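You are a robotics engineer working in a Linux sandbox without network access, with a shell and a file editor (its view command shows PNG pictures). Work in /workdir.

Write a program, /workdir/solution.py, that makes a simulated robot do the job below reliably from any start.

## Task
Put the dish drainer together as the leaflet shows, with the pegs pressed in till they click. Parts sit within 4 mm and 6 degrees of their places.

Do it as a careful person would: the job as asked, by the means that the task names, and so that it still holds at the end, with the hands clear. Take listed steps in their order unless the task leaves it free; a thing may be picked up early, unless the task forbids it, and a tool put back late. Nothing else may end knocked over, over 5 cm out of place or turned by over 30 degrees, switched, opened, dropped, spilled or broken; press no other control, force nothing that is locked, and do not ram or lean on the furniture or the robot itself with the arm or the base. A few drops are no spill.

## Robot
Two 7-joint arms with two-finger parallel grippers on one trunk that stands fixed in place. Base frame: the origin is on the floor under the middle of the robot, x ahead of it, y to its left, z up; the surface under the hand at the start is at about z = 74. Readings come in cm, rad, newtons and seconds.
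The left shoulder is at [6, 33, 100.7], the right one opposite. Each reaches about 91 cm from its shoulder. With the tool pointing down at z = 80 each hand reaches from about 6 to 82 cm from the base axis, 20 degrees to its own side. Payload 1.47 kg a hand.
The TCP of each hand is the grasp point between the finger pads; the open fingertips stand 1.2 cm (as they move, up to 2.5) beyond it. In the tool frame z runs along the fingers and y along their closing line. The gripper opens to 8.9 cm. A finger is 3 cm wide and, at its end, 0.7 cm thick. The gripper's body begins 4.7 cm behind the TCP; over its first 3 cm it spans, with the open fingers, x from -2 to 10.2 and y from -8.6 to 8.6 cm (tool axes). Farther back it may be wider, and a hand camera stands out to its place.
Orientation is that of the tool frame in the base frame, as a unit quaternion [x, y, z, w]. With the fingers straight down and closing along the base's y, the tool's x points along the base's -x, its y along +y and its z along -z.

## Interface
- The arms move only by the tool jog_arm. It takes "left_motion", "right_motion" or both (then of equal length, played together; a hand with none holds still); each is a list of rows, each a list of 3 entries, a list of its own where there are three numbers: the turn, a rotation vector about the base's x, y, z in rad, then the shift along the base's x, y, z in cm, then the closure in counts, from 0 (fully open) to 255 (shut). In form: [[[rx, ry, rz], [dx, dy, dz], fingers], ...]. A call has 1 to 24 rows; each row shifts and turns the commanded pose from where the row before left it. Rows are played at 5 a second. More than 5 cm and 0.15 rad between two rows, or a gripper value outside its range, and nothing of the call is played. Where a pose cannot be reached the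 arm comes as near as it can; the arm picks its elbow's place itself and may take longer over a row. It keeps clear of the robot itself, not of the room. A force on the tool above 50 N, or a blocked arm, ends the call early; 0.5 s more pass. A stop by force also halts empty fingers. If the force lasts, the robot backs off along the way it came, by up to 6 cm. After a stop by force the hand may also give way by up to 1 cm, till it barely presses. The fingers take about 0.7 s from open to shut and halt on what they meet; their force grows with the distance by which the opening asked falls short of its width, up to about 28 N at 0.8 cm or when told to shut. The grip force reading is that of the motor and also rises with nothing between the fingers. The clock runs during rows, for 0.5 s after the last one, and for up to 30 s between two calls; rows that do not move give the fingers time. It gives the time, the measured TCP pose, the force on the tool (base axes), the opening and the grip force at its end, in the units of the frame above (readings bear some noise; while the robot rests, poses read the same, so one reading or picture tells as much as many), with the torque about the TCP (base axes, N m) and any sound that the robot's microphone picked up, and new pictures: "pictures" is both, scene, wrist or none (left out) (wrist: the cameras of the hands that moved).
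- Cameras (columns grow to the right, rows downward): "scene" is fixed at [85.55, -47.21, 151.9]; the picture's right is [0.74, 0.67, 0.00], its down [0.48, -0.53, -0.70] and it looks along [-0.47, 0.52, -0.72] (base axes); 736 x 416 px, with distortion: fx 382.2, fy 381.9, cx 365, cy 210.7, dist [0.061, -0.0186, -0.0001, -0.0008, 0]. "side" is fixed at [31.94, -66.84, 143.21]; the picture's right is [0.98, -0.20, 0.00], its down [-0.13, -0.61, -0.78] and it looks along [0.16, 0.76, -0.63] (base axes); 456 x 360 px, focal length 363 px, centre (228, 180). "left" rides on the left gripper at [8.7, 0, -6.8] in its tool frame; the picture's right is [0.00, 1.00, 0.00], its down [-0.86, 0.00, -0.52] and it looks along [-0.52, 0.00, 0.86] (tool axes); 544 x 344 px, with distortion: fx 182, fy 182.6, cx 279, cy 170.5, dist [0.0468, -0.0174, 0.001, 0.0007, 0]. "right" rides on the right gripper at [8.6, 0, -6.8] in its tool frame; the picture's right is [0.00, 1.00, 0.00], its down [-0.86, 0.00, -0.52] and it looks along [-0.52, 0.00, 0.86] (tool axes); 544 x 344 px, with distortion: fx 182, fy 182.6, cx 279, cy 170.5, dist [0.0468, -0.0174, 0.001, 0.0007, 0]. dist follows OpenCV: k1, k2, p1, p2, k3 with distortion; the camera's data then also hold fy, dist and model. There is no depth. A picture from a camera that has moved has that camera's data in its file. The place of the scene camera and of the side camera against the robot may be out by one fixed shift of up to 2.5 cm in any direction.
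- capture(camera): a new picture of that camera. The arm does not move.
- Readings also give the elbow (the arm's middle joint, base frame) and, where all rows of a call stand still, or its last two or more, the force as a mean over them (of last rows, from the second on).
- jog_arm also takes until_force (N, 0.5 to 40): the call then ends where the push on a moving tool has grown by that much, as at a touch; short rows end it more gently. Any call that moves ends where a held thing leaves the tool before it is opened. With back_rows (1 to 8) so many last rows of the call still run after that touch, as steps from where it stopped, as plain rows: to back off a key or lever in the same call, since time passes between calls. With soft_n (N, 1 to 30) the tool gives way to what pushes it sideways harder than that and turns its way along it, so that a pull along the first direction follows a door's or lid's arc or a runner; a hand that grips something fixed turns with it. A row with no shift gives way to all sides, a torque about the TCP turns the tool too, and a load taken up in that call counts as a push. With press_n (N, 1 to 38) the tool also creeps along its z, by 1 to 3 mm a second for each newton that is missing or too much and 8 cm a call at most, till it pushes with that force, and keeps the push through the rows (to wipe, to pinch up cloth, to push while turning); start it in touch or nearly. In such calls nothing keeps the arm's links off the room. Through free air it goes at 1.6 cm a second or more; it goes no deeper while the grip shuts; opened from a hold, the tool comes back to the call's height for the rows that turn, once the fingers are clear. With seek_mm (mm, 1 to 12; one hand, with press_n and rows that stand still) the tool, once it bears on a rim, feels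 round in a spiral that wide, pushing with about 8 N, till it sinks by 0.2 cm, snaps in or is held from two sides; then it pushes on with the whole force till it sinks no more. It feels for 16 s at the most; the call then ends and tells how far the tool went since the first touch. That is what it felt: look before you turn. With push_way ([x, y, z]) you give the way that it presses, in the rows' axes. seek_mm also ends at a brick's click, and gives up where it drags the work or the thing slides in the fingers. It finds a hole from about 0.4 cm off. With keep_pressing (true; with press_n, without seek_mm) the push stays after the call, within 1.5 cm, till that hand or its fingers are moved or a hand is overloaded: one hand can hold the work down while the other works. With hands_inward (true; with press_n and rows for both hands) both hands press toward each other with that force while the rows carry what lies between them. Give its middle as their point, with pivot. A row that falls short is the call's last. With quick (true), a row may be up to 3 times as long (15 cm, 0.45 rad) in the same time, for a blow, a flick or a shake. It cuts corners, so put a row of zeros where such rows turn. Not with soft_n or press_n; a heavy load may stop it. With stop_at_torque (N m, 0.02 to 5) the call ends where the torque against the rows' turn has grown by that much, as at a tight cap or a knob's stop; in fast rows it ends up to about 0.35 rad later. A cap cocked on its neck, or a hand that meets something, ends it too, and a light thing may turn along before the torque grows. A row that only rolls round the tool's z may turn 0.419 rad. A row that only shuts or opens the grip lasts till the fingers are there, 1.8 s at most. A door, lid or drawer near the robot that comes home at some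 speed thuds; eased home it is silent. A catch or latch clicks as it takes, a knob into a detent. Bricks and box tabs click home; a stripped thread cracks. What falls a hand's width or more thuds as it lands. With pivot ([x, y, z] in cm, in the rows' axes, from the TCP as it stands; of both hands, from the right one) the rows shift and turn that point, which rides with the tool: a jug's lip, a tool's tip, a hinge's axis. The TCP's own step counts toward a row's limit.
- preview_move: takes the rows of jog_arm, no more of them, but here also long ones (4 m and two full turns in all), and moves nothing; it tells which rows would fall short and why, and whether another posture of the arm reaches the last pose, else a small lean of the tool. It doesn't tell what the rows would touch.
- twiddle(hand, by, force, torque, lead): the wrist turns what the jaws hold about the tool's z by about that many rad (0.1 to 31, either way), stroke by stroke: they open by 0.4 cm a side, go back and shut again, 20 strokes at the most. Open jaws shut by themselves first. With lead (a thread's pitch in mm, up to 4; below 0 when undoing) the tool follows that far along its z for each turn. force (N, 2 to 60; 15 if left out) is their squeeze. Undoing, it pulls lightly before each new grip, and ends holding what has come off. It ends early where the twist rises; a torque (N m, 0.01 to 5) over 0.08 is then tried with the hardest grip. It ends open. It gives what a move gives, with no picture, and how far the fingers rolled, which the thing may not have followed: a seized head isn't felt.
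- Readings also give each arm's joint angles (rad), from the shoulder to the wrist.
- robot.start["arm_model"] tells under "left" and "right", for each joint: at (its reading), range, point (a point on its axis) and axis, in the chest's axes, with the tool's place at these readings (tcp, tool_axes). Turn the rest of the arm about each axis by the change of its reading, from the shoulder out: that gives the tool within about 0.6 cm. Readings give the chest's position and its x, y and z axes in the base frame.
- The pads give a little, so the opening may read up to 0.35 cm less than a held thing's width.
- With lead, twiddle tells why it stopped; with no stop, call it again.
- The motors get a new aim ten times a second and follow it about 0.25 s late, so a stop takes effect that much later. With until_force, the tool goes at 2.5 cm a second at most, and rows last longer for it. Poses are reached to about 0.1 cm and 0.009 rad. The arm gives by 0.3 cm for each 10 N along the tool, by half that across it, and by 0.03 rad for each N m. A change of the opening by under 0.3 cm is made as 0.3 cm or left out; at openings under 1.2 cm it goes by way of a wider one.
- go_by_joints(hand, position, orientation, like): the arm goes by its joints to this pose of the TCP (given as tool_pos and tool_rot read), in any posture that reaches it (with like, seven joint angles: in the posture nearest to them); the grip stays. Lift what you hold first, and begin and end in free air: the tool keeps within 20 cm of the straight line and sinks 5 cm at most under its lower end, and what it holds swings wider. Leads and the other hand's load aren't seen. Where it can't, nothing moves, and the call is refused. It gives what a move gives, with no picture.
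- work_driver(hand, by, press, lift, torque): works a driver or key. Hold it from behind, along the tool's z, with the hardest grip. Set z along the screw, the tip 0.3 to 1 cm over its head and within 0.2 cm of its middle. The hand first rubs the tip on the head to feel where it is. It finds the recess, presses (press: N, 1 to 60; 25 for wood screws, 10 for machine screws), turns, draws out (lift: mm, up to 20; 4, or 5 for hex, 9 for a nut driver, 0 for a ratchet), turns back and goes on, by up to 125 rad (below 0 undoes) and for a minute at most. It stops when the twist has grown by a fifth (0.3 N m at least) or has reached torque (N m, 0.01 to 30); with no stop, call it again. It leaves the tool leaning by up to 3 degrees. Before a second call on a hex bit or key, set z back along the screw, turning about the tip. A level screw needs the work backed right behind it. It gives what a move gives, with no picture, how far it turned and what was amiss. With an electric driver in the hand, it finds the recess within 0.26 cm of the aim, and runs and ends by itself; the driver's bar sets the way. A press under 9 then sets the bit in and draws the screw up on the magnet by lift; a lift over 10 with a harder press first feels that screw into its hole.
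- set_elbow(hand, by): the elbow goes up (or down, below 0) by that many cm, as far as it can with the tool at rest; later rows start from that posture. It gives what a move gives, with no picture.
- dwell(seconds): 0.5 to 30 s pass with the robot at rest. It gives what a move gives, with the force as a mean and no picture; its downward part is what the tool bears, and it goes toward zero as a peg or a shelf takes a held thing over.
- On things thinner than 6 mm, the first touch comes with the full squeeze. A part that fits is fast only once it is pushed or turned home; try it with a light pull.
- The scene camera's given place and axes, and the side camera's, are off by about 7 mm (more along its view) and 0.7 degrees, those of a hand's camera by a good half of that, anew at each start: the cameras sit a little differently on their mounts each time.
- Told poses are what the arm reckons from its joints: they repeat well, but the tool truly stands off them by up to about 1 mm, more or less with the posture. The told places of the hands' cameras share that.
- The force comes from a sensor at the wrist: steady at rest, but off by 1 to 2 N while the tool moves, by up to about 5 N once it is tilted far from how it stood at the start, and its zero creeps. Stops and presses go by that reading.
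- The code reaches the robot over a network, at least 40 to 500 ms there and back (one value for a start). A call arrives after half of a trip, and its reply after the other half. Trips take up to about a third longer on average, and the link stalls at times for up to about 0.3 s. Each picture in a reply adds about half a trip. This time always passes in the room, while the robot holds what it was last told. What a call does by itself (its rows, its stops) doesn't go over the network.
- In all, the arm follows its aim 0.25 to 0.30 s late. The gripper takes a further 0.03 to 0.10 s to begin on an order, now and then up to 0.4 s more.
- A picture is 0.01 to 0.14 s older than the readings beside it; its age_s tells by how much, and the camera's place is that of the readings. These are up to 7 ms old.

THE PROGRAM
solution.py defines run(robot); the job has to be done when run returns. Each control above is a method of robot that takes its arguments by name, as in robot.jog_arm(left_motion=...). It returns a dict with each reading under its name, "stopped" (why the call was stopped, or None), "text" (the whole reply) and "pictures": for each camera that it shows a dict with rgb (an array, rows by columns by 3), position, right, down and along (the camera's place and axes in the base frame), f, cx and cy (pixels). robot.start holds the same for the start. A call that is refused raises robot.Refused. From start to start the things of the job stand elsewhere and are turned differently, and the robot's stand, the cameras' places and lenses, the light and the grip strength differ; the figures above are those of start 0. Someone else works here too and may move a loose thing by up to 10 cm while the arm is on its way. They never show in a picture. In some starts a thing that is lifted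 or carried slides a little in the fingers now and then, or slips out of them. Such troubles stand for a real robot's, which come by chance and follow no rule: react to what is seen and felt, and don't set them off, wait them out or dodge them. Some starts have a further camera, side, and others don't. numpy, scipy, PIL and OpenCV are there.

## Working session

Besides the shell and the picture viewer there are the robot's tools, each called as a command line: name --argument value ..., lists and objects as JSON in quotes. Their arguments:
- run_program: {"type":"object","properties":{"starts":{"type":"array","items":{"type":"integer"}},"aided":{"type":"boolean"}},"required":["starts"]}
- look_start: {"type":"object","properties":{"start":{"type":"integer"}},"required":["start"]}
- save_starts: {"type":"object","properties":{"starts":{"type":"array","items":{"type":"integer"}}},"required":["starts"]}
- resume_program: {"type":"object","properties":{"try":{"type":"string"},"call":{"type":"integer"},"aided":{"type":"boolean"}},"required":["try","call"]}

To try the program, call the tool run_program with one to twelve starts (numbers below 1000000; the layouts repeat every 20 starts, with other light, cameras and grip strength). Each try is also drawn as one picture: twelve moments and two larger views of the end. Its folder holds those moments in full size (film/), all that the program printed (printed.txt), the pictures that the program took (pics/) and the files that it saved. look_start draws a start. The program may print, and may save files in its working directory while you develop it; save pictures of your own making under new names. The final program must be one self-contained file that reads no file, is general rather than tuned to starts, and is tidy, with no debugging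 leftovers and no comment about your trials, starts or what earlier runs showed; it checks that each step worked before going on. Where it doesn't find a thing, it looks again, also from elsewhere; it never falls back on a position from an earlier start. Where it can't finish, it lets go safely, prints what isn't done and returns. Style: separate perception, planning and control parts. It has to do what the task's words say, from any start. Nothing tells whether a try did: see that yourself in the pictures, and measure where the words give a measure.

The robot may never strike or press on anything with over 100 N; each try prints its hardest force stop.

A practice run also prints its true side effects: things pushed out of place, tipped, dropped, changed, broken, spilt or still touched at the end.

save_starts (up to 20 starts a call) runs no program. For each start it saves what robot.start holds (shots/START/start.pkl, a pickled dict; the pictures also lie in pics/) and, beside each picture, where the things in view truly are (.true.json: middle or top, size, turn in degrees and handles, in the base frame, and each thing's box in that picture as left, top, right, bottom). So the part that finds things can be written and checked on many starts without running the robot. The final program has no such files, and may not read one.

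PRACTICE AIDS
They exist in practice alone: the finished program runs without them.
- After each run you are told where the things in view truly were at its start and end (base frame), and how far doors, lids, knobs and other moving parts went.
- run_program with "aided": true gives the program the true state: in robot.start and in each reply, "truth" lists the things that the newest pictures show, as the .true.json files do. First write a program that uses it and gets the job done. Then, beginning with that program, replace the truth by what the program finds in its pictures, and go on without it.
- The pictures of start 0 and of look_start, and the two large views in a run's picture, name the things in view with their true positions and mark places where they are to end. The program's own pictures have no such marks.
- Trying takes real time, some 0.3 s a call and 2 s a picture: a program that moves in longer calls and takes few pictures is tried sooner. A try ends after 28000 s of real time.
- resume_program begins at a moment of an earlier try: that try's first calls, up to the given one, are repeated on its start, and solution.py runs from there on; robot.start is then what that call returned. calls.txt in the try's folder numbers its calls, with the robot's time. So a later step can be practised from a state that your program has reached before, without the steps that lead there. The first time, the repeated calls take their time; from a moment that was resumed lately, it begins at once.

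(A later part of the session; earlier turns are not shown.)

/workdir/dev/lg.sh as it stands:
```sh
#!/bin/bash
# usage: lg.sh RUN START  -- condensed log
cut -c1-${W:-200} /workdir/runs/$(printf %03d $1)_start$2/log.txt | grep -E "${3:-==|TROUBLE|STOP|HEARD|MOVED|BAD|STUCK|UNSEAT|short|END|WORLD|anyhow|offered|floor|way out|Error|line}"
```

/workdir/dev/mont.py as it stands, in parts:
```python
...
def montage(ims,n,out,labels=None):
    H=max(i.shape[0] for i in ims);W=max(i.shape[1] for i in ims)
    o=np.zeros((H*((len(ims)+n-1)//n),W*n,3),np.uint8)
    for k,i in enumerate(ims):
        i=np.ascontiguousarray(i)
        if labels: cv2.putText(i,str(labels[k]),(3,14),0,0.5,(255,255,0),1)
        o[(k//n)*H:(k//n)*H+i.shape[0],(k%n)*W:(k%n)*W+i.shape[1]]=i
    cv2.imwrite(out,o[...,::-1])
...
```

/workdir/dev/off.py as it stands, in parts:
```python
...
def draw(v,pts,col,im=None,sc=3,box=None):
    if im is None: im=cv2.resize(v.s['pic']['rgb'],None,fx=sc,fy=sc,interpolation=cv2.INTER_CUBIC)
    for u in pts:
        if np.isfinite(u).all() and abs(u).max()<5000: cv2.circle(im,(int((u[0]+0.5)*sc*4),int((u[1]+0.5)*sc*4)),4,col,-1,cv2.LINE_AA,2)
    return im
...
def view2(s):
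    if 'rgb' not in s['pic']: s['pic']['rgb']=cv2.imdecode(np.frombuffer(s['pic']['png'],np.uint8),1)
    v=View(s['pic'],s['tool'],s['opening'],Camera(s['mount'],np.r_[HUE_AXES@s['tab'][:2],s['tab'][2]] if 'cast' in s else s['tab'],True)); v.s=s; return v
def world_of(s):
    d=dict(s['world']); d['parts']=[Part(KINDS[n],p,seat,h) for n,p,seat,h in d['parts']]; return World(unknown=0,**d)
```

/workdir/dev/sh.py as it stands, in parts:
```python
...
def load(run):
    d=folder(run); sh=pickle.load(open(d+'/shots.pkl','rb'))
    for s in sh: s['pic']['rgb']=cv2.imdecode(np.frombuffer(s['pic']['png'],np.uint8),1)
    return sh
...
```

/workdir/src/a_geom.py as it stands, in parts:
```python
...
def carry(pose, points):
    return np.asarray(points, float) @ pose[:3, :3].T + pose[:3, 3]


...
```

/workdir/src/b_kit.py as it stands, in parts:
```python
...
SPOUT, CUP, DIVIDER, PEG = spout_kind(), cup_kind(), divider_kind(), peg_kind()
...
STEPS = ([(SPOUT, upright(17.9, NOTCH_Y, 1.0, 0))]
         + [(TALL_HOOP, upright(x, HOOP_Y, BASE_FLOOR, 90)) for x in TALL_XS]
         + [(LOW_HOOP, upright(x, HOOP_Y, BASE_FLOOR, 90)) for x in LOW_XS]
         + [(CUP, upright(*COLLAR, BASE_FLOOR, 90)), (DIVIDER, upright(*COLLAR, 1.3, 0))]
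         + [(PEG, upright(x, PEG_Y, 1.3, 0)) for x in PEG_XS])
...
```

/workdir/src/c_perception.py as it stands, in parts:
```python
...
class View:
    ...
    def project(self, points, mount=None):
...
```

```bash
cd /workdir; ls runs/030_start16; cat dev/endtilt.py; cd dev; W=170 ./lg.sh 30 16 | sed -n '/8div/,$p' | head -40; grep -n -A22 '== 8div' ../runs/030_start16/log.txt | cut -c1-220 | head -50
```

```text
calls.txt
film
film.png
log.txt
pics
printed.txt
shots.pkl
solution.py
import sys,glob,pickle,numpy as np
for d in sorted(glob.glob('/workdir/runs/0[01]*_start*'))[-int(sys.argv[1]):]:
    try: sh=pickle.load(open(d+'/shots.pkl','rb'))
    except Exception: continue
    T={}
    for s in sh:
        if s['tag'].endswith('end'):
            for t in s['truth']: T[t['name']]=t
    if 'drainer base' not in T: continue
    b=T['drainer base']; a=np.radians(b['yaw']); R=np.array([[np.cos(a),np.sin(a)],[-np.sin(a),np.cos(a)]])
    print(d[-11:],' '.join(f"{n.split()[-2][:1] if n[-1].isdigit() else n.split()[-1][:3]}{t.get('tilt',0) or 0}({(R@(np.array(t['centre'][:2])-b['centre'][:2]))[0]:.2f})" for n,t in sorted(T.items()) if 'hoop' in n and 'board' not in n))
print(sorted(T)); print(T[[n for n in T if 'cup' in n][0]])
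== 8div_ right cost 0.0 lean 0 w 0.3 at [ 0.   0.  10.3] fitting True aside False t 646.9 call 410
== 9peg_ right cost 0.0 lean 0 w 1.25 at [0.  0.  9.7] fitting True aside False t 716.4 call 453
  HEARD snap call 480 near
== 10peg_ right cost 0.0 lean 0 w 1.25 at [0.  0.  9.7] fitting True aside False t 765.3 call 484
  HEARD snap call 510 near
== 11peg_ right cost 0.0 lean 0 w 1.25 at [0.  0.  9.7] fitting True aside False t 807.4 call 514
  HEARD snap call 540 near
TROUBLE 11peg_again the divider isn't in its seat call 581
 anyhow divider [(38, 85), (122, 221), (41, 141), (39, 92), (103, 307), (64, 289)] T-
 anyhow divider [(153, 387), (111, 267), (149, 372), (130, 349), (84, 221), (85, 219)] T-
 anyhow divider [(151, 269), (83, 222), (134, 248), (104, 265), (64, 156), (143, 225)] T-
 anyhow divider [(74, 353), (78, 269), (72, 263), (70, 273), (78, 244), (75, 314)] T-
 anyhow divider [(105, 154), (107, 171), (71, 145), (114, 177), (97, 164), (112, 167)] T-
 anyhow divider [(251, 379), (225, 352), (248, 389), (242, 398), (235, 394), (244, 380)] T-
 anyhow divider [(61, 198), (84, 258), (79, 227), (37, 125), (75, 256), (78, 214)] T-
 anyhow divider [(82, 202), (87, 202), (78, 215), (150, 285), (100, 233), (112, 254)] T-
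 anyhow divider [(266, 505), (275, 507), (284, 493), (264, 491), (240, 491), (298, 509)] T-
 anyhow divider [(164, 258), (157, 274), (157, 261), (149, 278), (167, 273), (195, 284)] T-
 anyhow divider [(185, 496), (206, 504), (211, 506), (185, 520), (190, 493), (189, 507)] T-
 anyhow divider [(161, 247), (159, 249), (216, 414), (226, 420), (219, 416), (111, 217)] T-
 anyhow divider [(232, 486), (283, 467), (243, 483), (236, 471), (256, 487), (262, 473)] T-
 anyhow divider [(188, 345), (212, 335), (201, 344), (187, 332), (214, 350), (50, 110)] T-
 anyhow divider [(239, 379), (223, 358), (227, 347), (224, 390), (233, 373), (239, 374)] T-
 anyhow divider [(231, 387), (212, 393), (238, 391), (209, 392), (223, 400), (222, 398)] T-
 anyhow divider [(248, 466), (258, 466), (229, 459), (257, 466), (251, 463), (229, 459)] T-
 anyhow divider [(208, 337), (202, 347), (202, 344), (233, 322), (222, 326), (237, 344)] T-
 anyhow divider [(272, 508), (268, 508), (295, 501), (274, 509), (261, 495), (307, 500)] T-
 anyhow divider [(145, 285), (211, 343), (186, 332), (232, 353), (206, 340), (190, 351)] T-
 anyhow divider [(278, 508), (245, 506), (268, 513), (239, 465), (286, 499), (238, 493)] T-
 anyhow divider [(127, 214), (133, 223), (124, 210), (119, 192), (142, 233), (119, 225)] T-
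 anyhow divider [(126, 298), (165, 343), (154, 317), (188, 361), (165, 374), (175, 363)] T-
 anyhow divider [(156, 291), (163, 302), (142, 298), (176, 302), (174, 340), (176, 320)] T-
 anyhow divider [(214, 462), (245, 460), (218, 473), (199, 459), (197, 470), (227, 457)] T-
TROUBLE 11peg_Rclose the divider wasn't found call 974
WORLD t 1592.7 11 base 
 anyhow divider [(115, 184), (103, 151), (113, 160), (106, 149), (112, 172), (108, 170)] T-
 anyhow divider [(237, 380), (244, 385), (217, 362), (252, 386), (238, 386), (99, 253)] T-
 anyhow divider [(79, 204), (91, 202), (92, 230), (164, 302), (85, 180), (102, 241)] T-
 anyhow divider [(285, 505), (258, 494), (238, 490), (268, 497), (279, 508), (288, 509)] T-
 anyhow divider [(128, 248), (15, 91), (74, 181), (155, 242), (137, 259), (53, 154)] T-
182:== 8div_ right cost 0.0 lean 0 w 0.3 at [ 0.   0.  10.3] fitting True aside False t 646.9 call 410
183- part see 163 177 [ 0.1  -0.03 -0.04] T-
184-   latest 30 35
185- part pre 247 267 [ 0.  0. -0.] T-
186-   latest 70 77
187- part at 324 360 [ 0.   -0.02 -0.  ] T-
188-   latest 46 54
189- grip 0.28 24.5 [-0.4  0.3 -0.1]
190- held lift 0.28 prior T- 46/48 -> T-
191- base hover 44 44 [-0.    0.02 -0.01] -0.1 [0.01 0.05 0.03 0.06] 
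192- held hover 0.28 prior T- 44/47 -> T-
193- watcher (array([ 41.27,   1.47, 101.3 ]), 58)
194- base near 75 75 [ 0.02 -0.02 -0.01] -0.07 [0.   0.04 0.03 0.05] 
195-  side base 30 32 [-0.17  0.02  0.01] 
196- held near 0.28 prior T- | 47/47 [-0.    0.01 -0.  ] [0. 0.] | 54/92 [0.03 0.   0.  ] [ 0.  -0.1] | 96/101 [0.37 0.02 0.26] [-0.  -0.4] -> T-
197- in [0 0] [ 0.01 -0.07  6.83] call 446
198- in on [-0.   -0.15  4.13] call 447
199- in push [ 0.1  -0.47  0.34] call 449
200-  side base 29 32 [-0.17  0.02  0.01] 
201- stands divider out 31 40 [ 0.06 -0.23 -0.02] T-
202-== 9peg_ right cost 0.0 lean 0 w 1.25 at [0.  0.  9.7] fitting True aside False t 716.4 call 453
203- part pre 42 44 [ 0.08  0.03 -0.  ] T-
204-   latest 18 18
```

```bash
cd /workdir; grep -v 'holder\|calib\|^rect\|leaflet\|orient' runs/030_start15/log.txt | sed -n '/== 1tal/,/== 3tal/p' | cut -c1-200; grep -n 'stands' runs/030_start15/log.txt | tail -13 | cut -c1-120
```

```text
== 1tal_ left cost 0.2 lean 22 w 0.6 at [0.  0.  9.5] fitting True aside False t 301.8 call 172
 part pre 29 29 [ 0.01  0.   -0.01] T-
   latest 31 31
 part at 53 57 [-0.02 -0.02 -0.  ] T-
   latest 27 30
 grip 0.55 27.4 [-0.6  0.5 -0.8]
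 held lift 0.55 prior T- 25/29 -> T-
 base hover 134 135 [ 0.01 -0.1  -0.03] 0.11 [0.   0.01 0.01 0.02] 
 held hover 0.55 prior T- 26/29 -> T-
 watcher (array([59.63, -7.98, 91.89]), 73)
  FLIP True 194 near jog_arm right [59.65, -8.03, 93.47] [0.265, -0.037, -0.337, 2.47, 1.578, 1.08, -2.122] [0.398, 0.237, -0.199, 2.224, 1.997, 0.927, -2.473]
 base near 182 186 [ 0.02  0.01 -0.02] 0.02 [0.   0.01 0.01 0.02] 
  side base 39 68 [ 0.14  0.01 -0.03] 
 held near 0.55 prior T- | 20/29 [0.06 0.04 0.  ] [ 0.5 -0.8] | 40/65 [ 0.05  0.05 -0.  ] [ 0.6 -0.7] | 48/63 [-0.08  0.24 -0.51] [ 0.7 -1.4] -> T-
 in [0 0] [ 0.02 -0.01 -0.29] call 200
  side base 39 65 [-0.02 -0.02 -0.03] 
 stands tall hoop out 40 51 [ 0.01 -0.09 -0.33] T-
== 2tal_ left cost 0.2 lean 22 w 0.6 at [0.  0.  9.5] fitting True aside False t 365.8 call 204
  FLIP False 206 out jog_arm right [47.45, -23.06, 97.4] [0.398, 0.271, -0.195, 2.227, 2.035, 0.939, -2.517] [0.152, -0.209, -0.375, 2.55, 1.318, 1.119, -1.838]
 part pre 26 29 [-0.05 -0.    0.  ] T-
   latest 28 31
 part at 55 57 [-0.01 -0.03  0.  ] T-
   latest 30 30
 grip 0.55 26.8 [-0.3  0.5 -0.6]
 held lift 0.55 prior T- 21/24 -> T-
 base hover 118 129 [-0.01 -0.05 -0.02] -0.03 [0.   0.01 0.01 0.03] 
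 held hover 0.55 prior T- 25/29 -> T-
 watcher None
 base near 174 185 [ 0.02  0.02 -0.02] 0.01 [0.   0.01 0.01 0.02] 
 held near 0.55 prior T- 24/25 -> T-
 in [0 0] [ 0.   -0.02  0.03] call 225
 stands tall hoop out 21 22 [-0.01 -0.    0.  ] T-
== 3tal_ left cost 0.2 lean 22 w 0.6 at [0.  0.  9.5] fitting True aside False t 417.5 call 228
280: stands peg out 74 78 [-0.05  0.11 -0.21] T-
282: stands spout end 160 234 [-0.    0.14 -0.31] T-
283: stands tall hoop end 133 154 [ 0.02 -0.36 -0.13] T-
284: stands tall hoop end 118 145 [ 0.06 -0.03 -0.05] T-
285: stands tall hoop end 123 151 [ 0.05 -0.08 -0.02] T-
286: stands tall hoop end 137 164 [-0.08 -0.05 -0.09] T-
287: stands low hoop end 75 83 [-0.08 -0.06 -0.2 ] T-
288: stands low hoop end 83 101 [-0.01 -0.05 -0.07] T-
289: stands cup end 196 260 [ 0.01 -0.04 -0.13] T-
290: stands divider end 87 94 [ 0.13 -0.08  0.13] T-
291: stands peg end 214 220 [0.1  0.08 0.01] T-
292: stands peg end 196 206 [ 0.08  0.01 -0.03] T-
293: stands peg end 169 192 [ 0.16  0.04 -0.09] T-
```

```bash
cd /workdir; grep -v 'holder\|calib\|^rect\|leaflet\|orient\|latest\|side base\|FLIP' runs/030_start17/log.txt | sed -n '/== 2tal/,$p' | cut -c1-170 | head -95
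```

```text
== 2tal_ left cost 0.0 lean 20 w 0.6 at [0.  0.  9.5] fitting True aside False t 1636.4 call 1013
 part pre 25 29 [ 0.04 -0.01 -0.  ] T-
 part at 47 57 [ 0.02 -0.01 -0.  ] T-
 grip 0.55 26.5 [-0.4 -0.4 -1.2]
 held lift 0.55 prior T- 22/29 -> T-
  UNTWIST right [-2.17  0.    2.56  1.7   0.    1.44 -0.  ] 0.117
  UNTWISTED [-2.17  0.    2.55  1.7   0.    1.44 -0.  ]
  UNTWIST right [-2.29 -0.    2.55  1.7   0.    1.45 -0.  ] 0.07
  UNTWISTED [-2.29  0.01  2.55  1.7  -0.01  1.44  0.01]
  UNTWIST right [-2.18  0.    2.56  1.7   0.01  1.44 -0.  ] 0.042
  UNTWISTED [-2.18  0.    2.56  1.7   0.01  1.44 -0.  ]
  UNTWIST right [-2.12  0.    2.51  1.7   0.    1.44 -0.01] 0.052
  UNTWISTED [-2.12  0.    2.51  1.7   0.    1.45  0.  ]
  UNTWIST right [-2.02 -0.01  2.38  1.7   0.01  1.45 -0.01] 0.068
  UNTWISTED [-2.02  0.    2.38  1.7  -0.01  1.44  0.  ]
 base search 578 647 [0.06 0.04 0.09] 0.04 [0.   0.01 0.01 0.01] 
 anyhow tall hoop [(112, 151), (62, 127), (108, 165), (54, 142), (53, 93), (31, 118)] T-
 anyhow tall hoop [(1, 7), (45, 170), (0, 0), (89, 203), (15, 53), (15, 39)] T-
  HEARD thud call 1103 search
  STOP 1103 search stopped in row 9 (left hand): the held thing left the tool; the commanded pose is now the measured one 0.0 4.6 [63.64, 12.59, 100.42] [23.98, -51.99, 1
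TROUBLE 2tal_search the tall hoop slipped out of the fingers call 1103
 base search 557 613 [-0.07 -0.04 -0.05] -0.04 [0.   0.01 0.01 0.01] 
 anyhow tall hoop [(31, 96), (91, 96), (28, 93), (48, 90), (43, 85), (19, 121)] T-
 anyhow tall hoop [(114, 212), (123, 200), (116, 219), (121, 222), (94, 172), (77, 177)] T-
 base search 617 667 [ 0.   -0.   -0.05] -0.04 [0.   0.01 0.01 0.01] 
 anyhow tall hoop [(26, 102), (53, 108), (66, 171), (34, 173), (28, 78), (37, 111)] T-
 anyhow tall hoop [(26, 77), (28, 112), (22, 113), (28, 118), (49, 126), (34, 118)] T-
 anyhow tall hoop [(0, 0), (0, 39), (3, 23), (35, 138), (50, 190), (27, 100)] T-
  UNTWIST right [-2.32  0.18  1.64  1.7  -0.19  1.45  0.15] 0.046
  UNTWISTED [-1.2   0.    0.39  1.7   0.    1.45  0.  ]
 base search 576 648 [ 0.06 -0.02 -0.03] 0.01 [0.   0.01 0.01 0.01] 
 anyhow tall hoop [(74, 155), (28, 67), (37, 91), (34, 111), (27, 92), (34, 78)] T-
 anyhow tall hoop [(55, 201), (65, 208), (61, 179), (54, 182), (55, 201), (61, 200)] T-
 anyhow tall hoop [(24, 64), (18, 70), (27, 69), (25, 88), (23, 48), (27, 68)] T-
 anyhow tall hoop [(0, 0), (37, 263), (32, 170), (28, 149), (28, 129), (42, 146)] T-
 anyhow tall hoop [(125, 190), (108, 205), (117, 182), (101, 169), (63, 166), (118, 215)] T-
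 anyhow tall hoop [(59, 288), (55, 279), (67, 304), (80, 281), (45, 270), (84, 319)] T-
 anyhow tall hoop [(74, 216), (76, 230), (76, 218), (94, 281), (56, 259), (47, 259)] T-
 anyhow tall hoop [(47, 175), (35, 190), (45, 169), (64, 226), (56, 147), (110, 223)] T-
 anyhow tall hoop [(153, 323), (140, 246), (192, 335), (172, 324), (186, 337), (179, 322)] T-
 anyhow tall hoop [(175, 303), (158, 325), (58, 274), (75, 291), (63, 310), (169, 326)] T-
 anyhow tall hoop [(44, 179), (60, 167), (40, 166), (60, 213), (44, 167), (40, 131)] T-
== 2tal_ left cost 0.0 lean 20 w 0.6 at [0.  0.  9.5] fitting True aside False t 2184.8 call 1348
 part pre 26 29 [ 0.02  0.   -0.  ] T-
 part at 50 56 [ 0.02  0.01 -0.01] T-
 grip 0.55 26.7 [-0.4  1.9 -0.8]
 held lift 0.55 prior T- 23/26 -> T-
 base search 576 649 [ 0.01  0.02 -0.03] 0.01 [0.   0.01 0.01 0.01] 
 anyhow tall hoop [(29, 69), (30, 73), (28, 81), (29, 66), (38, 69), (35, 73)] T-
 anyhow tall hoop [(92, 92), (90, 91), (55, 120), (109, 214), (75, 208), (56, 141)] T-
 anyhow tall hoop [(33, 66), (25, 55), (38, 73), (37, 86), (27, 78), (23, 74)] T-
 anyhow tall hoop [(30, 198), (9, 84), (22, 177), (64, 162), (18, 167), (48, 137)] T-
 base search 551 601 [-0.06 -0.01 -0.07] -0.02 [0.   0.01 0.01 0.02] 
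 anyhow tall hoop [(36, 115), (43, 129), (49, 126), (77, 161), (12, 76), (35, 173)] T-
 anyhow tall hoop [(26, 74), (21, 65), (26, 76), (23, 72), (19, 67), (31, 81)] T-
 anyhow tall hoop [(28, 86), (46, 141), (22, 201), (26, 102), (21, 91), (0, 0)] T-
 anyhow tall hoop [(111, 176), (108, 202), (135, 221), (40, 137), (118, 212), (78, 192)] T-
 anyhow tall hoop [(65, 234), (60, 269), (70, 249), (85, 243), (56, 229), (66, 241)] T-
 anyhow tall hoop [(28, 70), (15, 75), (18, 68), (16, 58), (17, 57), (3, 55)] T-
 anyhow tall hoop [(48, 170), (52, 177), (55, 175), (65, 208), (69, 206), (56, 200)] T-
 anyhow tall hoop [(126, 333), (103, 337), (128, 336), (110, 321), (124, 333), (114, 320)] T-
 anyhow tall hoop [(178, 338), (179, 336), (173, 335), (172, 324), (174, 323), (165, 313)] T-
 anyhow tall hoop [(172, 324), (171, 325), (71, 298), (83, 269), (76, 312), (127, 289)] T-
 anyhow tall hoop [(42, 253), (48, 256), (51, 255), (38, 264), (67, 239), (35, 250)] T-
 anyhow tall hoop [(38, 170), (52, 180), (36, 183), (35, 157), (48, 173), (43, 190)] T-
 anyhow tall hoop [(160, 328), (138, 316), (127, 335), (120, 326), (136, 338), (139, 335)] T-
 base hover 114 120 [-0.01  0.02 -0.08] -0.0 [0.   0.01 0.01 0.03] 
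 held hover 0.55 prior T- | 7/27 [-0.06 -0.04  0.01] [-0.8  0.7] | 7/27 [-0.07 -0.05  0.01] [-0.9  0.8] | 12/14 [0.5  1.34 0.1 ] [16.5  0.3] -> T-
 watcher (array([ 58.89, -12.11, 101.85]), 37)
 base near 204 213 [ 0.    0.02 -0.09] -0.0 [0.   0.01 0.01 0.02] 
 held near 0.55 prior T- | 21/23 [ 0.    0.07 -0.  ] [ 1.2 -0. ] | 31/48 [-0.01  0.08 -0.  ] [1.4 0.1] | 48/53 [-0.38  0.09 -0.18] [ 1.6 -0.4] -> T-
 in [0 0] [ 0.02  0.08 -0.33] call 1670
 stands tall hoop out 54 58 [ 0.02  0.05 -0.12] T-
 base search 529 596 [ 0.06 -0.03 -0.02] 0.01 [0.   0.01 0.01 0.01] 
 anyhow tall hoop [(37, 94), (22, 66), (28, 77), (14, 81), (34, 91), (42, 95)] T-
 base search 561 604 [-0.04 -0.   -0.07] -0.01 [0.   0.01 0.01 0.01] 
 anyhow tall hoop [(28, 106), (17, 41), (64, 131), (24, 92), (18, 128), (50, 211)] T-
 anyhow tall hoop [(21, 66), (19, 66), (27, 76), (24, 73), (21, 61), (19, 87)] T-
 anyhow tall hoop [(28, 135), (27, 147), (12, 128), (10, 62), (18, 113), (0, 19)] T-
 anyhow tall hoop [(109, 176), (102, 209), (111, 178), (106, 206), (109, 213), (134, 205)] T-
 anyhow tall hoop [(81, 294), (71, 290), (74, 287), (76, 294), (98, 328), (108, 301)] T-
 anyhow tall hoop [(21, 85), (37, 136), (27, 106), (34, 157), (8, 62), (21, 100)] T-
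 anyhow tall hoop [(51, 167), (43, 158), (55, 165), (53, 185), (106, 219), (50, 198)] T-
 anyhow tall hoop [(54, 157), (60, 162), (53, 150), (51, 137), (50, 146), (50, 158)] T-
 anyhow tall hoop [(158, 283), (178, 335), (164, 324), (172, 337), (179, 321), (194, 323)] T-
 anyhow tall hoop [(137, 301), (98, 275), (152, 287), (184, 325), (115, 339), (107, 257)] T-
 anyhow tall hoop [(78, 232), (49, 255), (41, 263), (43, 250), (45, 252), (45, 261)] T-
 anyhow tall hoop [(41, 128), (34, 132), (62, 194), (55, 167), (35, 154), (51, 159)] T-
 anyhow tall hoop [(59, 240), (80, 250), (86, 275), (74, 251), (91, 257), (60, 252)] T-
== 3tal_ left cost 3.9 lean 35 w 0.6 at [5.5 0.  0.6] fitting False aside False t 3143.3 call 1924
  ELBOW 1927 see jog_arm left [34.08, 34.3, 110.49] [-0.12, 1.073, 0.41, 0.841, 0.278, 1.115, -1.417]
  ELBOW 1928 see jog_arm left [34.09, 34.51, 110.5] [-0.129, 1.072, 0.415, 0.883, 0.283, 1.07, -1.445]
  ELBOW 1933 see jog_arm left [27.69, 14.5, 109.3] [0.796, 1.121, -0.508, 0.84, -0.169, 1.07, 1.395]
  ELBOW 1934 see set_elbow left [28.4, 15.49, 109.7] [0.724, 1.094, -0.339, 0.833, -0.34, 1.089, 1.454]
  ELBOW 1935 see jog_arm left [28.49, 15.28, 108.91] [0.728, 1.126, -0.346, 0.85, -0.347, 1.052, 1.478]
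```

View /workdir/runs/030_start17/film.png

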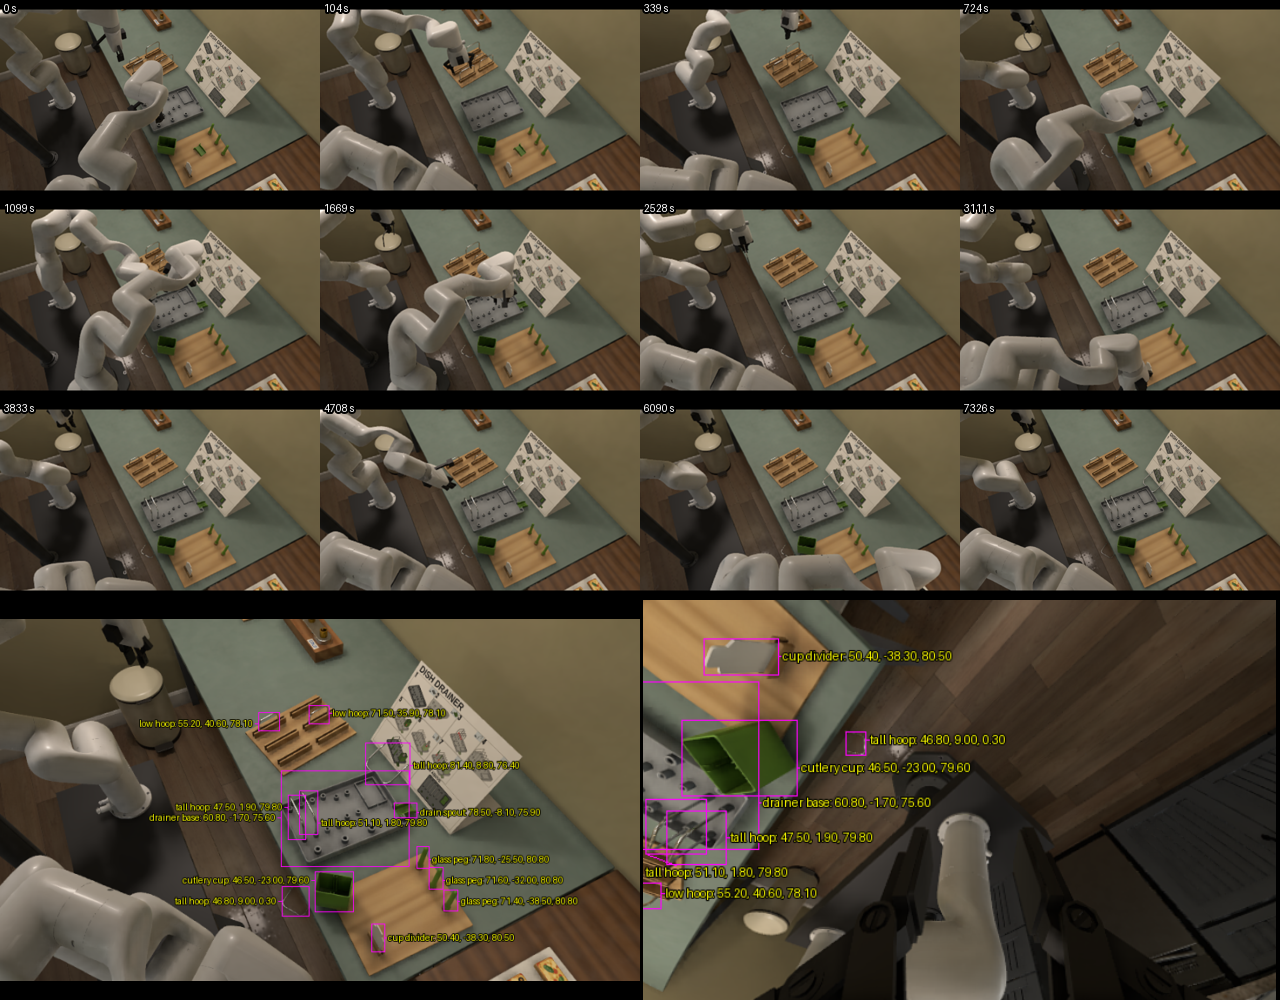

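```bash
cd /workdir; grep -v 'holder\|calib\|^rect\|leaflet\|orient\|latest\|side base\|FLIP' runs/030_start17/log.txt | sed -n '/== 1tal/,/== 2tal/p' | grep -v anyhow | cut -c1-250 | head -30; for s in 11 12 18; do grep -B3 -A8 'STOP' runs/030_start$s/log.txt | grep 'STOP\|anyhow\|==' | cut -c1-40,130-260; done; grep -h 'left the tool' runs/0[12]*/log.txt | sed 's/stopped in row \([0-9]*\) (\([a-z]*\) hand).*measured one/\1 \2/' | cut -c1-120 | head -60
```

```text
== 1tal_ left cost 0.0 lean 20 w 0.6 at [0.  0.  9.5] fitting True aside False t 242.1 call 145
 part pre 28 29 [ 0.02 -0.03 -0.01] T-
 part at 52 56 [-0.   -0.01 -0.  ] T-
 grip 0.55 26.9 [-0.5  0.9  0.7]
 held lift 0.55 prior T- 24/27 -> T-
  STOP 159 hover stopped in row 9 (left hand): the held thing left the tool; the commanded pose is now the measured one 0.0 4.6 [56.15, 16.16, 97.88] [23.97, -51.97, 107.99]
TROUBLE 1tal_hover the tall hoop slipped out of the fingers call 159
  HEARD thud, thud call 160 search
 base search 530 588 [-0.02  0.04 -0.08] 0.1 [0.   0.01 0.01 0.01] 
 base search 655 705 [-0.    0.   -0.06] -0.04 [0.   0.01 0.01 0.01] 
 base search 613 681 [ 0.05 -0.02 -0.03] 0.03 [0.   0.01 0.01 0.01] 
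== 1tal_ left cost 0.0 lean 20 w 0.6 at [0.  0.  9.5] fitting True aside False t 592.1 call 376
 part pre 27 29 [-0.   -0.03 -0.  ] T-
 part at 54 56 [-0.  0.  0.] T-
 grip 0.55 26.6 [-0.2  1.8  0.4]
 held lift 0.55 prior T- 26/27 -> T-
 base search 599 683 [ 0.    0.   -0.04] 0.0 [0.   0.01 0.01 0.01] 
 base search 592 644 [-0.06  0.   -0.07] -0.02 [0.   0.01 0.01 0.01] 
 base hover 137 140 [ 0.02  0.01 -0.06] -0.02 [0.   0.01 0.01 0.02] 
 held hover 0.55 prior T- 16/27 -> T-
 watcher (array([ 55.63,  -5.05, 105.39]), 22)
 base near 256 262 [-0.02  0.01 -0.07] -0.01 [0.   0.01 0.01 0.02] 
 held near 0.55 prior T- | 17/33 [-0.    0.08  0.03] [0.1 0.2] | 30/71 [0.02 0.08 0.03] [0.  0.1] | 48/50 [0.32 1.14 0.35] [16.3  2.3] -> T-
 in [0 0] [0.06 0.02 0.06] call 680
 stands tall hoop out 47 51 [ 0.04 -0.2   0.04] T-
== straighten 0.1
 stands tall hoop out 57 62 [0.07 0.02 0.1 ] T-
  UNTWIST right [-2.07  0.01  2.58  1.71 -0.    1.44  0.  ] 0.049
  UNTWISTED [-2.07  0.01  2.58  1.71 -0.    1.44  0.  ]
  UNTWIST right [-2.15  0.    2.53  1.7   0.    1.44 -0.01] 0.03
  STOP 313 lift stopped in row 5 (left h54.59, 29.67, 88.7] [24.02, -51.91, 107.96]
 anyhow tall hoop [(128, 222), (173, 328
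 anyhow tall hoop [(140, 268), (107, 245
== 4tal_ left cost 0.0 lean 17 w 0.6 at 
  STOP 491 near stopped in row 2 (right measured one 1.82 5.61 [52.11, -4.84, 101.48] [49.22, -20.66, 83.32]
== 8div_ right cost 0.0 lean 0 w 0.3 at 
  STOP 322 hover stopped in row 5 (left [58.45, 29.21, 97.69] [23.97, -51.94, 108.03]
 anyhow tall hoop [(265, 289), (262, 289
 anyhow tall hoop [(257, 287), (256, 287
== 3tal_ left cost 1.6 lean 0 w 0.6 at [
  STOP 244 lift stopped in row 5 (left h32.77, 34.45, 88.68] [24.04, -52.01, 108.07]
== 2tal_ left cost 0.0 lean 20 w 0.6 at 
  STOP 492 near stopped in row 2 (right measured one 1.8 5.59 [51.33, 4.57, 101.4] [48.5, -11.33, 83.32]
== 8div_ right cost 0.0 lean 0 w 0.3 at 
  STOP 269 hover 7 left 0.0 4.6 [46.74, 18.34, 94.77] [24.06, -52.0, 108.03]
  STOP 161 hover 4 left 0.0 4.59 [51.6, 18.06, 97.67] [24.0, -52.03, 108.03]
  STOP 308 hover 5 left 0.0 4.59 [44.53, 39.38, 97.8] [23.94, -51.99, 108.03]
  STOP 443 lift 5 left 0.0 4.59 [59.86, 39.14, 88.52] [23.93, -52.02, 107.93]
  STOP 232 ride1 5 right 8.88 0.0 [23.94, 52.07, 107.94] [41.43, -31.78, 100.65]
  STOP 341 hover 12 left 0.0 4.64 [50.77, 14.81, 94.77] [24.01, -52.07, 108.03]
  STOP 985 over 1 left 0.0 3.0 [55.0, 26.97, 100.99] [23.98, -51.99, 107.92]
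  STOP 224 lift 5 left 0.0 4.6 [62.22, 18.69, 88.6] [23.98, -52.04, 107.94]
  STOP 300 lift 5 left 0.0 4.6 [63.07, 34.2, 88.49] [23.89, -52.03, 107.91]
  STOP 673 lift 5 left 0.0 4.6 [62.62, 26.42, 85.2] [24.09, -51.95, 107.96]
  STOP 808 lift 5 right 1.79 3.86 [24.09, 52.01, 108.1] [47.83, -32.64, 86.86]
  STOP 267 lift 5 left 0.0 4.61 [49.29, 23.52, 88.5] [23.99, -51.95, 107.87]
  STOP 484 hover 10 right 1.79 0.0 [24.02, 52.07, 108.0] [33.79, -31.77, 99.05]
  STOP 192 hover 10 left 0.0 4.6 [50.58, 12.79, 97.85] [23.99, -52.12, 107.96]
  STOP 501 lift 5 right 1.79 0.0 [24.05, 52.01, 107.97] [41.48, -29.1, 89.88]
  STOP 312 hover 11 left 0.0 4.61 [46.99, -3.57, 94.39] [23.99, -51.89, 108.02]
  STOP 364 lift 5 right 0.0 0.0 [23.94, 51.92, 108.01] [46.79, -2.28, 82.13]
  STOP 101 hover 10 right 8.88 0.41 [23.94, 51.91, 107.95] [60.51, -30.24, 90.91]
  STOP 189 lift 5 left 0.0 4.61 [56.85, 26.75, 88.46] [24.12, -52.04, 107.96]
  STOP 264 hover 16 left 0.0 4.6 [38.19, -11.17, 97.91] [24.1, -52.09, 108.04]
  STOP 195 lift 5 left 0.0 4.59 [47.43, 27.09, 88.42] [24.12, -51.94, 107.99]
  STOP 307 hover 12 left 0.0 4.59 [51.13, 13.4, 94.88] [24.01, -51.95, 108.05]
  STOP 246 hover 6 left 0.0 4.61 [50.96, 17.51, 97.74] [23.99, -52.0, 108.0]
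  STOP 624 hover 5 left 0.0 1.79 [48.53, 1.23, 92.4] [23.99, -51.96, 108.01]
  STOP 1096 give 5 left 0.0 1.89 [41.03, 3.61, 93.5] [24.06, -51.99, 107.98]
  STOP 1199 give 10 right 0.0 0.0 [23.98, 52.0, 108.06] [44.05, -5.73, 91.88]
  STOP 303 lift 5 left 0.0 4.6 [44.13, 26.22, 88.48] [24.13, -51.88, 107.94]
  STOP 462 hover 10 left 0.0 4.6 [51.64, 8.77, 98.65] [23.96, -52.04, 108.03]
  STOP 609 hover 9 left 0.0 4.6 [45.79, 11.12, 94.45] [24.04, -51.97, 107.95]
  STOP 1603 lift 4 left 0.0 7.12 [39.04, -17.88, 78.74] [23.98, -52.02, 107.97]
  STOP 1663 lift 3 left 0.0 7.12 [38.73, -17.73, 78.63] [23.99, -52.06, 107.98]
  STOP 66  4 right 6.79 4.56 [24.03, 51.9, 108.04] [36.88, -20.25, 78.86]
  STOP 546 lift 4 right 8.88 4.37 [23.94, 52.03, 108.01] [36.39, -21.73, 78.85]
  STOP 595 lift 4 right 8.88 4.39 [23.94, 52.02, 108.01] [36.11, -21.96, 78.9]
```

```bash
cd /workdir; grep -h 'STOP 491' runs/030_start11/log.txt | cut -c1-260; for d in runs/02[25]_* runs/030*; do echo -n "${d:5} "; sed -n '/== 8div/,/== 9peg/p' $d/log.txt | grep '^ in \|stands div' | sed 's/call.*//; s/  */ /g; s/stands divider//; s/ in / /' | head -7 | tr '\n' ' ' | cut -c1-210; echo; done
```

```text
  STOP 491 near stopped in row 2 (right hand): it sank and bears again, or is held from two sides; the commanded pose is now the measured one 1.82 5.61 [52.11, -4.84, 101.48] [49.22, -20.66, 83.32]
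022_start104  [0 0] [0.08 0. 7.08]   on [0.06 0.04 0.04]    out 78 78 [ 0.05 0.06 -0.03] T d=[0.07 0.07 0.03] yaw=0.4 tilt=0/0.2 

022_start105  [0 0] [-0.01 -0.02 7.03]   on [ 0.04 0.02 -0.05]    out 50 53 [-0.07 0.09 0.04] T d=[ 0.07 0.08 -0.04] yaw=-0.3 tilt=0/0.3 

022_start109 
022_start125 
022_start128  holder search 221 264 [ 0.42 -0.17 -0.03] T d=[ 0.08 -0.09 0.03] yaw=-0.2 tilt=2/1.6  [0 0] [-0.03 0.01 6.98]   on [ 0. -0.02 0.04]    out 55 55 [0.11 0.03 0.12] T d=[-0.03 -0.08 -0.12] yaw=-0.8 tilt=0/0.6 

022_start145  [0 0] [ 0. -0. 7.06]   on [-0.01 0.09 -0.11]    out 47 49 [-0.17 0.03 0.07] T d=[-0.01 0.06 -0.07] yaw=-0.1 tilt=0/0.6 

022_start169  [0 0] [ 0.2 -0.01 6.94]   on [ 0.15 0.01 -0. ]    out 50 52 [0.1 0.02 0. ] T d=[ 0.07 0. -0. ] yaw=-0.3 tilt=0/0.4 

022_start23  [0 0] [ 0.03 -0.03 6.83]   on [ 0.03 -0.06 0.01]    out 53 55 [-0.04 -0.07 -0.05] T d=[-0.05 0.14 0.05] yaw=0.0 tilt=0/0.2 

022_start41  [0 0] [-0.01 -0.03 6.99]   on [ 0.05 -0.05 0.79]   push [ 0.01 -0.06 0.79]   [0.15 0. ] [-0.13 -0.04 6.84]   on [-0.16 -0.08 1.44]   push [-0.17 -0.08 1.44]   [-0.15 0. ] [0.11 0.07 7. ]  

022_start81  [0 0] [ 0.01 -0. 6.83]   on [ 0.03 0.04 -0.02]    out 55 56 [-0.09 0.05 0.06] T d=[-0.03 0. -0.06] yaw=0.2 tilt=0/0.3 

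022_start86  [0 0] [0.03 0.02 7.79]   on [ 0. 0.02 -0.01]    out 59 59 [-0.03 0.01 0.08] T d=[-0.14 -0.02 -0.08] yaw=0.7 tilt=0/0.2 

022_start89 
025_start109  [0 0] [-0.02 0.06 6.9 ]   on [-0.08 0.04 0.07]    out 83 85 [-0.09 0.02 0.01] T d=[-0.13 -0.03 -0.01] yaw=-0.2 tilt=0/0.4 

025_start125  [0 0] [-0.02 -0.01 6.8 ]   on [-0.02 -0. 0.07]    out 81 84 [-0.13 -0.02 0.12] T d=[-0.02 -0.09 -0.12] yaw=-0.4 tilt=0/0.4 

025_start146  [0 0] [0. 0.02 6.77]   on [ 0.02 0.09 -0.02]    out 49 50 [ 0.01 0.06 -0.02] T d=[-0.05 0.05 0.02] yaw=0.1 tilt=0/0.1 

025_start22  [0 0] [-0.04 0.06 7.04]   on [-0.05 0.03 0.09]    out 77 77 [-0.07 -0. 0.08] T d=[-0.12 -0.03 -0.08] yaw=-0.1 tilt=0/0.3 

025_start41  [0 0] [-0.04 0.03 7.02]   on [-0.05 0.03 0.14]    out 82 82 [0.12 0.05 0.12] T d=[ 0.11 -0.14 -0.12] yaw=0.6 tilt=0/0.5 

025_start44 
025_start63  [0 0] [0.08 0.01 6.88]   on [0.18 0.02 6.04]   push [ 0.1 0.01 -0.24]    out 54 57 [-0.04 0.01 0.17] T d=[ 0.02 0.15 -0.17] yaw=0.5 tilt=0/0.2 

025_start89  [0 0] [-0.02 -0.09 6.99]   on [-0.07 -0.08 -0.08]    out 58 58 [-0.05 -0.05 -0.02] T d=[-0.03 0.01 0.02] yaw=-0.1 tilt=0/0.2 

030_start10  [0 0] [-0.02 0.04 6.86]   on [0.02 0.03 0.09]    out 57 57 [0. 0.09 0.02] T- 

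030_start11  [0 0] [-0.03 0.03 6.78]   on [-0.02 0.04 -0.03]    out 51 52 [-0.12 0.01 0.09] T- 

030_start12  [0 0] [0. 0.01 6.96]   on [0.01 0.04 0.21]   push [0.01 0.05 0.2 ]    out 58 58 [ 0.05 -0.03 0.1 ] T- 

030_start13  [0 0] [0. 0.03 6.85]   on [0.01 0.05 0.21]   push [-0.04 0.08 0.21]    out 83 83 [-0.03 0.03 -0.14] T- 

030_start14  [0 0] [-0.02 0.04 7.81]   on [ 0. -0.01 0.07]    out 57 58 [-0.1 0.04 0.1 ] T- 

030_start15  [0 0] [ 0.02 -0.04 6.96]   on [-0. 0.01 -0.09]    out 48 49 [0.06 0.05 0.07] T- 

030_start16  [0 0] [ 0.01 -0.07 6.83]   on [-0. -0.15 4.13]   push [ 0.1 -0.47 0.34]    out 31 40 [ 0.06 -0.23 -0.02] T- 

030_start17 
030_start18  [0 0] [0.05 0.03 6.88]   on [ 0.05 0.05 -0.12]    out 71 72 [-0.09 -0.02 -0.06] T- 

030_start19  [0 0] [ 0.03 -0.02 6.81]   on [ 0.05 -0.02 0.07]    out 59 59 [-0.07 0.02 0.07] T- 
```

```bash
cd /workdir/dev; export OMP_NUM_THREADS=1; cat > s3.py <<'E'
from off import *
sh=load('30.16')
g=[s for s in sh if s['tag'] in('8div_hover','8div_near','8div_out','11peg_again')]
print([(s['tag'],s['hand'],s['call']) for s in g])
ims=[]
for s in g[:8]:
    v=view2(s); w=world_of(s); seat=w.base@STEPS[8][1]
    u=v.project(carry(seat,np.r_[DIVIDER.pieces[0],DIVIDER.pieces[1]])); im=draw(v,u,(255,0,0),sc=4)
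    if s['held'] is not None: draw(v,v.project(carry(s['tool']@s['held'],DIVIDER.pieces[0])),(0,255,255),im,4)
    cc=v.project(carry(seat,[(0,0,9)]))[0]*4; im=cv2.getRectSubPix(im,(400,400),(float(cc[0]),float(cc[1]))); ims.append(np.clip(im*1.6,0,255).astype(np.uint8))
montage(ims,4,'/tmp/a.png')
E
python3 s3.py
```

```text
[('8div_hover', 'right', 437), ('8div_near', 'right', 443), ('8div_near', 'left', 444), ('8div_out', 'right', 452), ('8div_out', 'left', 453), ('11peg_again', 'right', 570), ('11peg_again', 'right', 573), ('11peg_again', 'right', 578), ('11peg_again', 'right', 581)]
```

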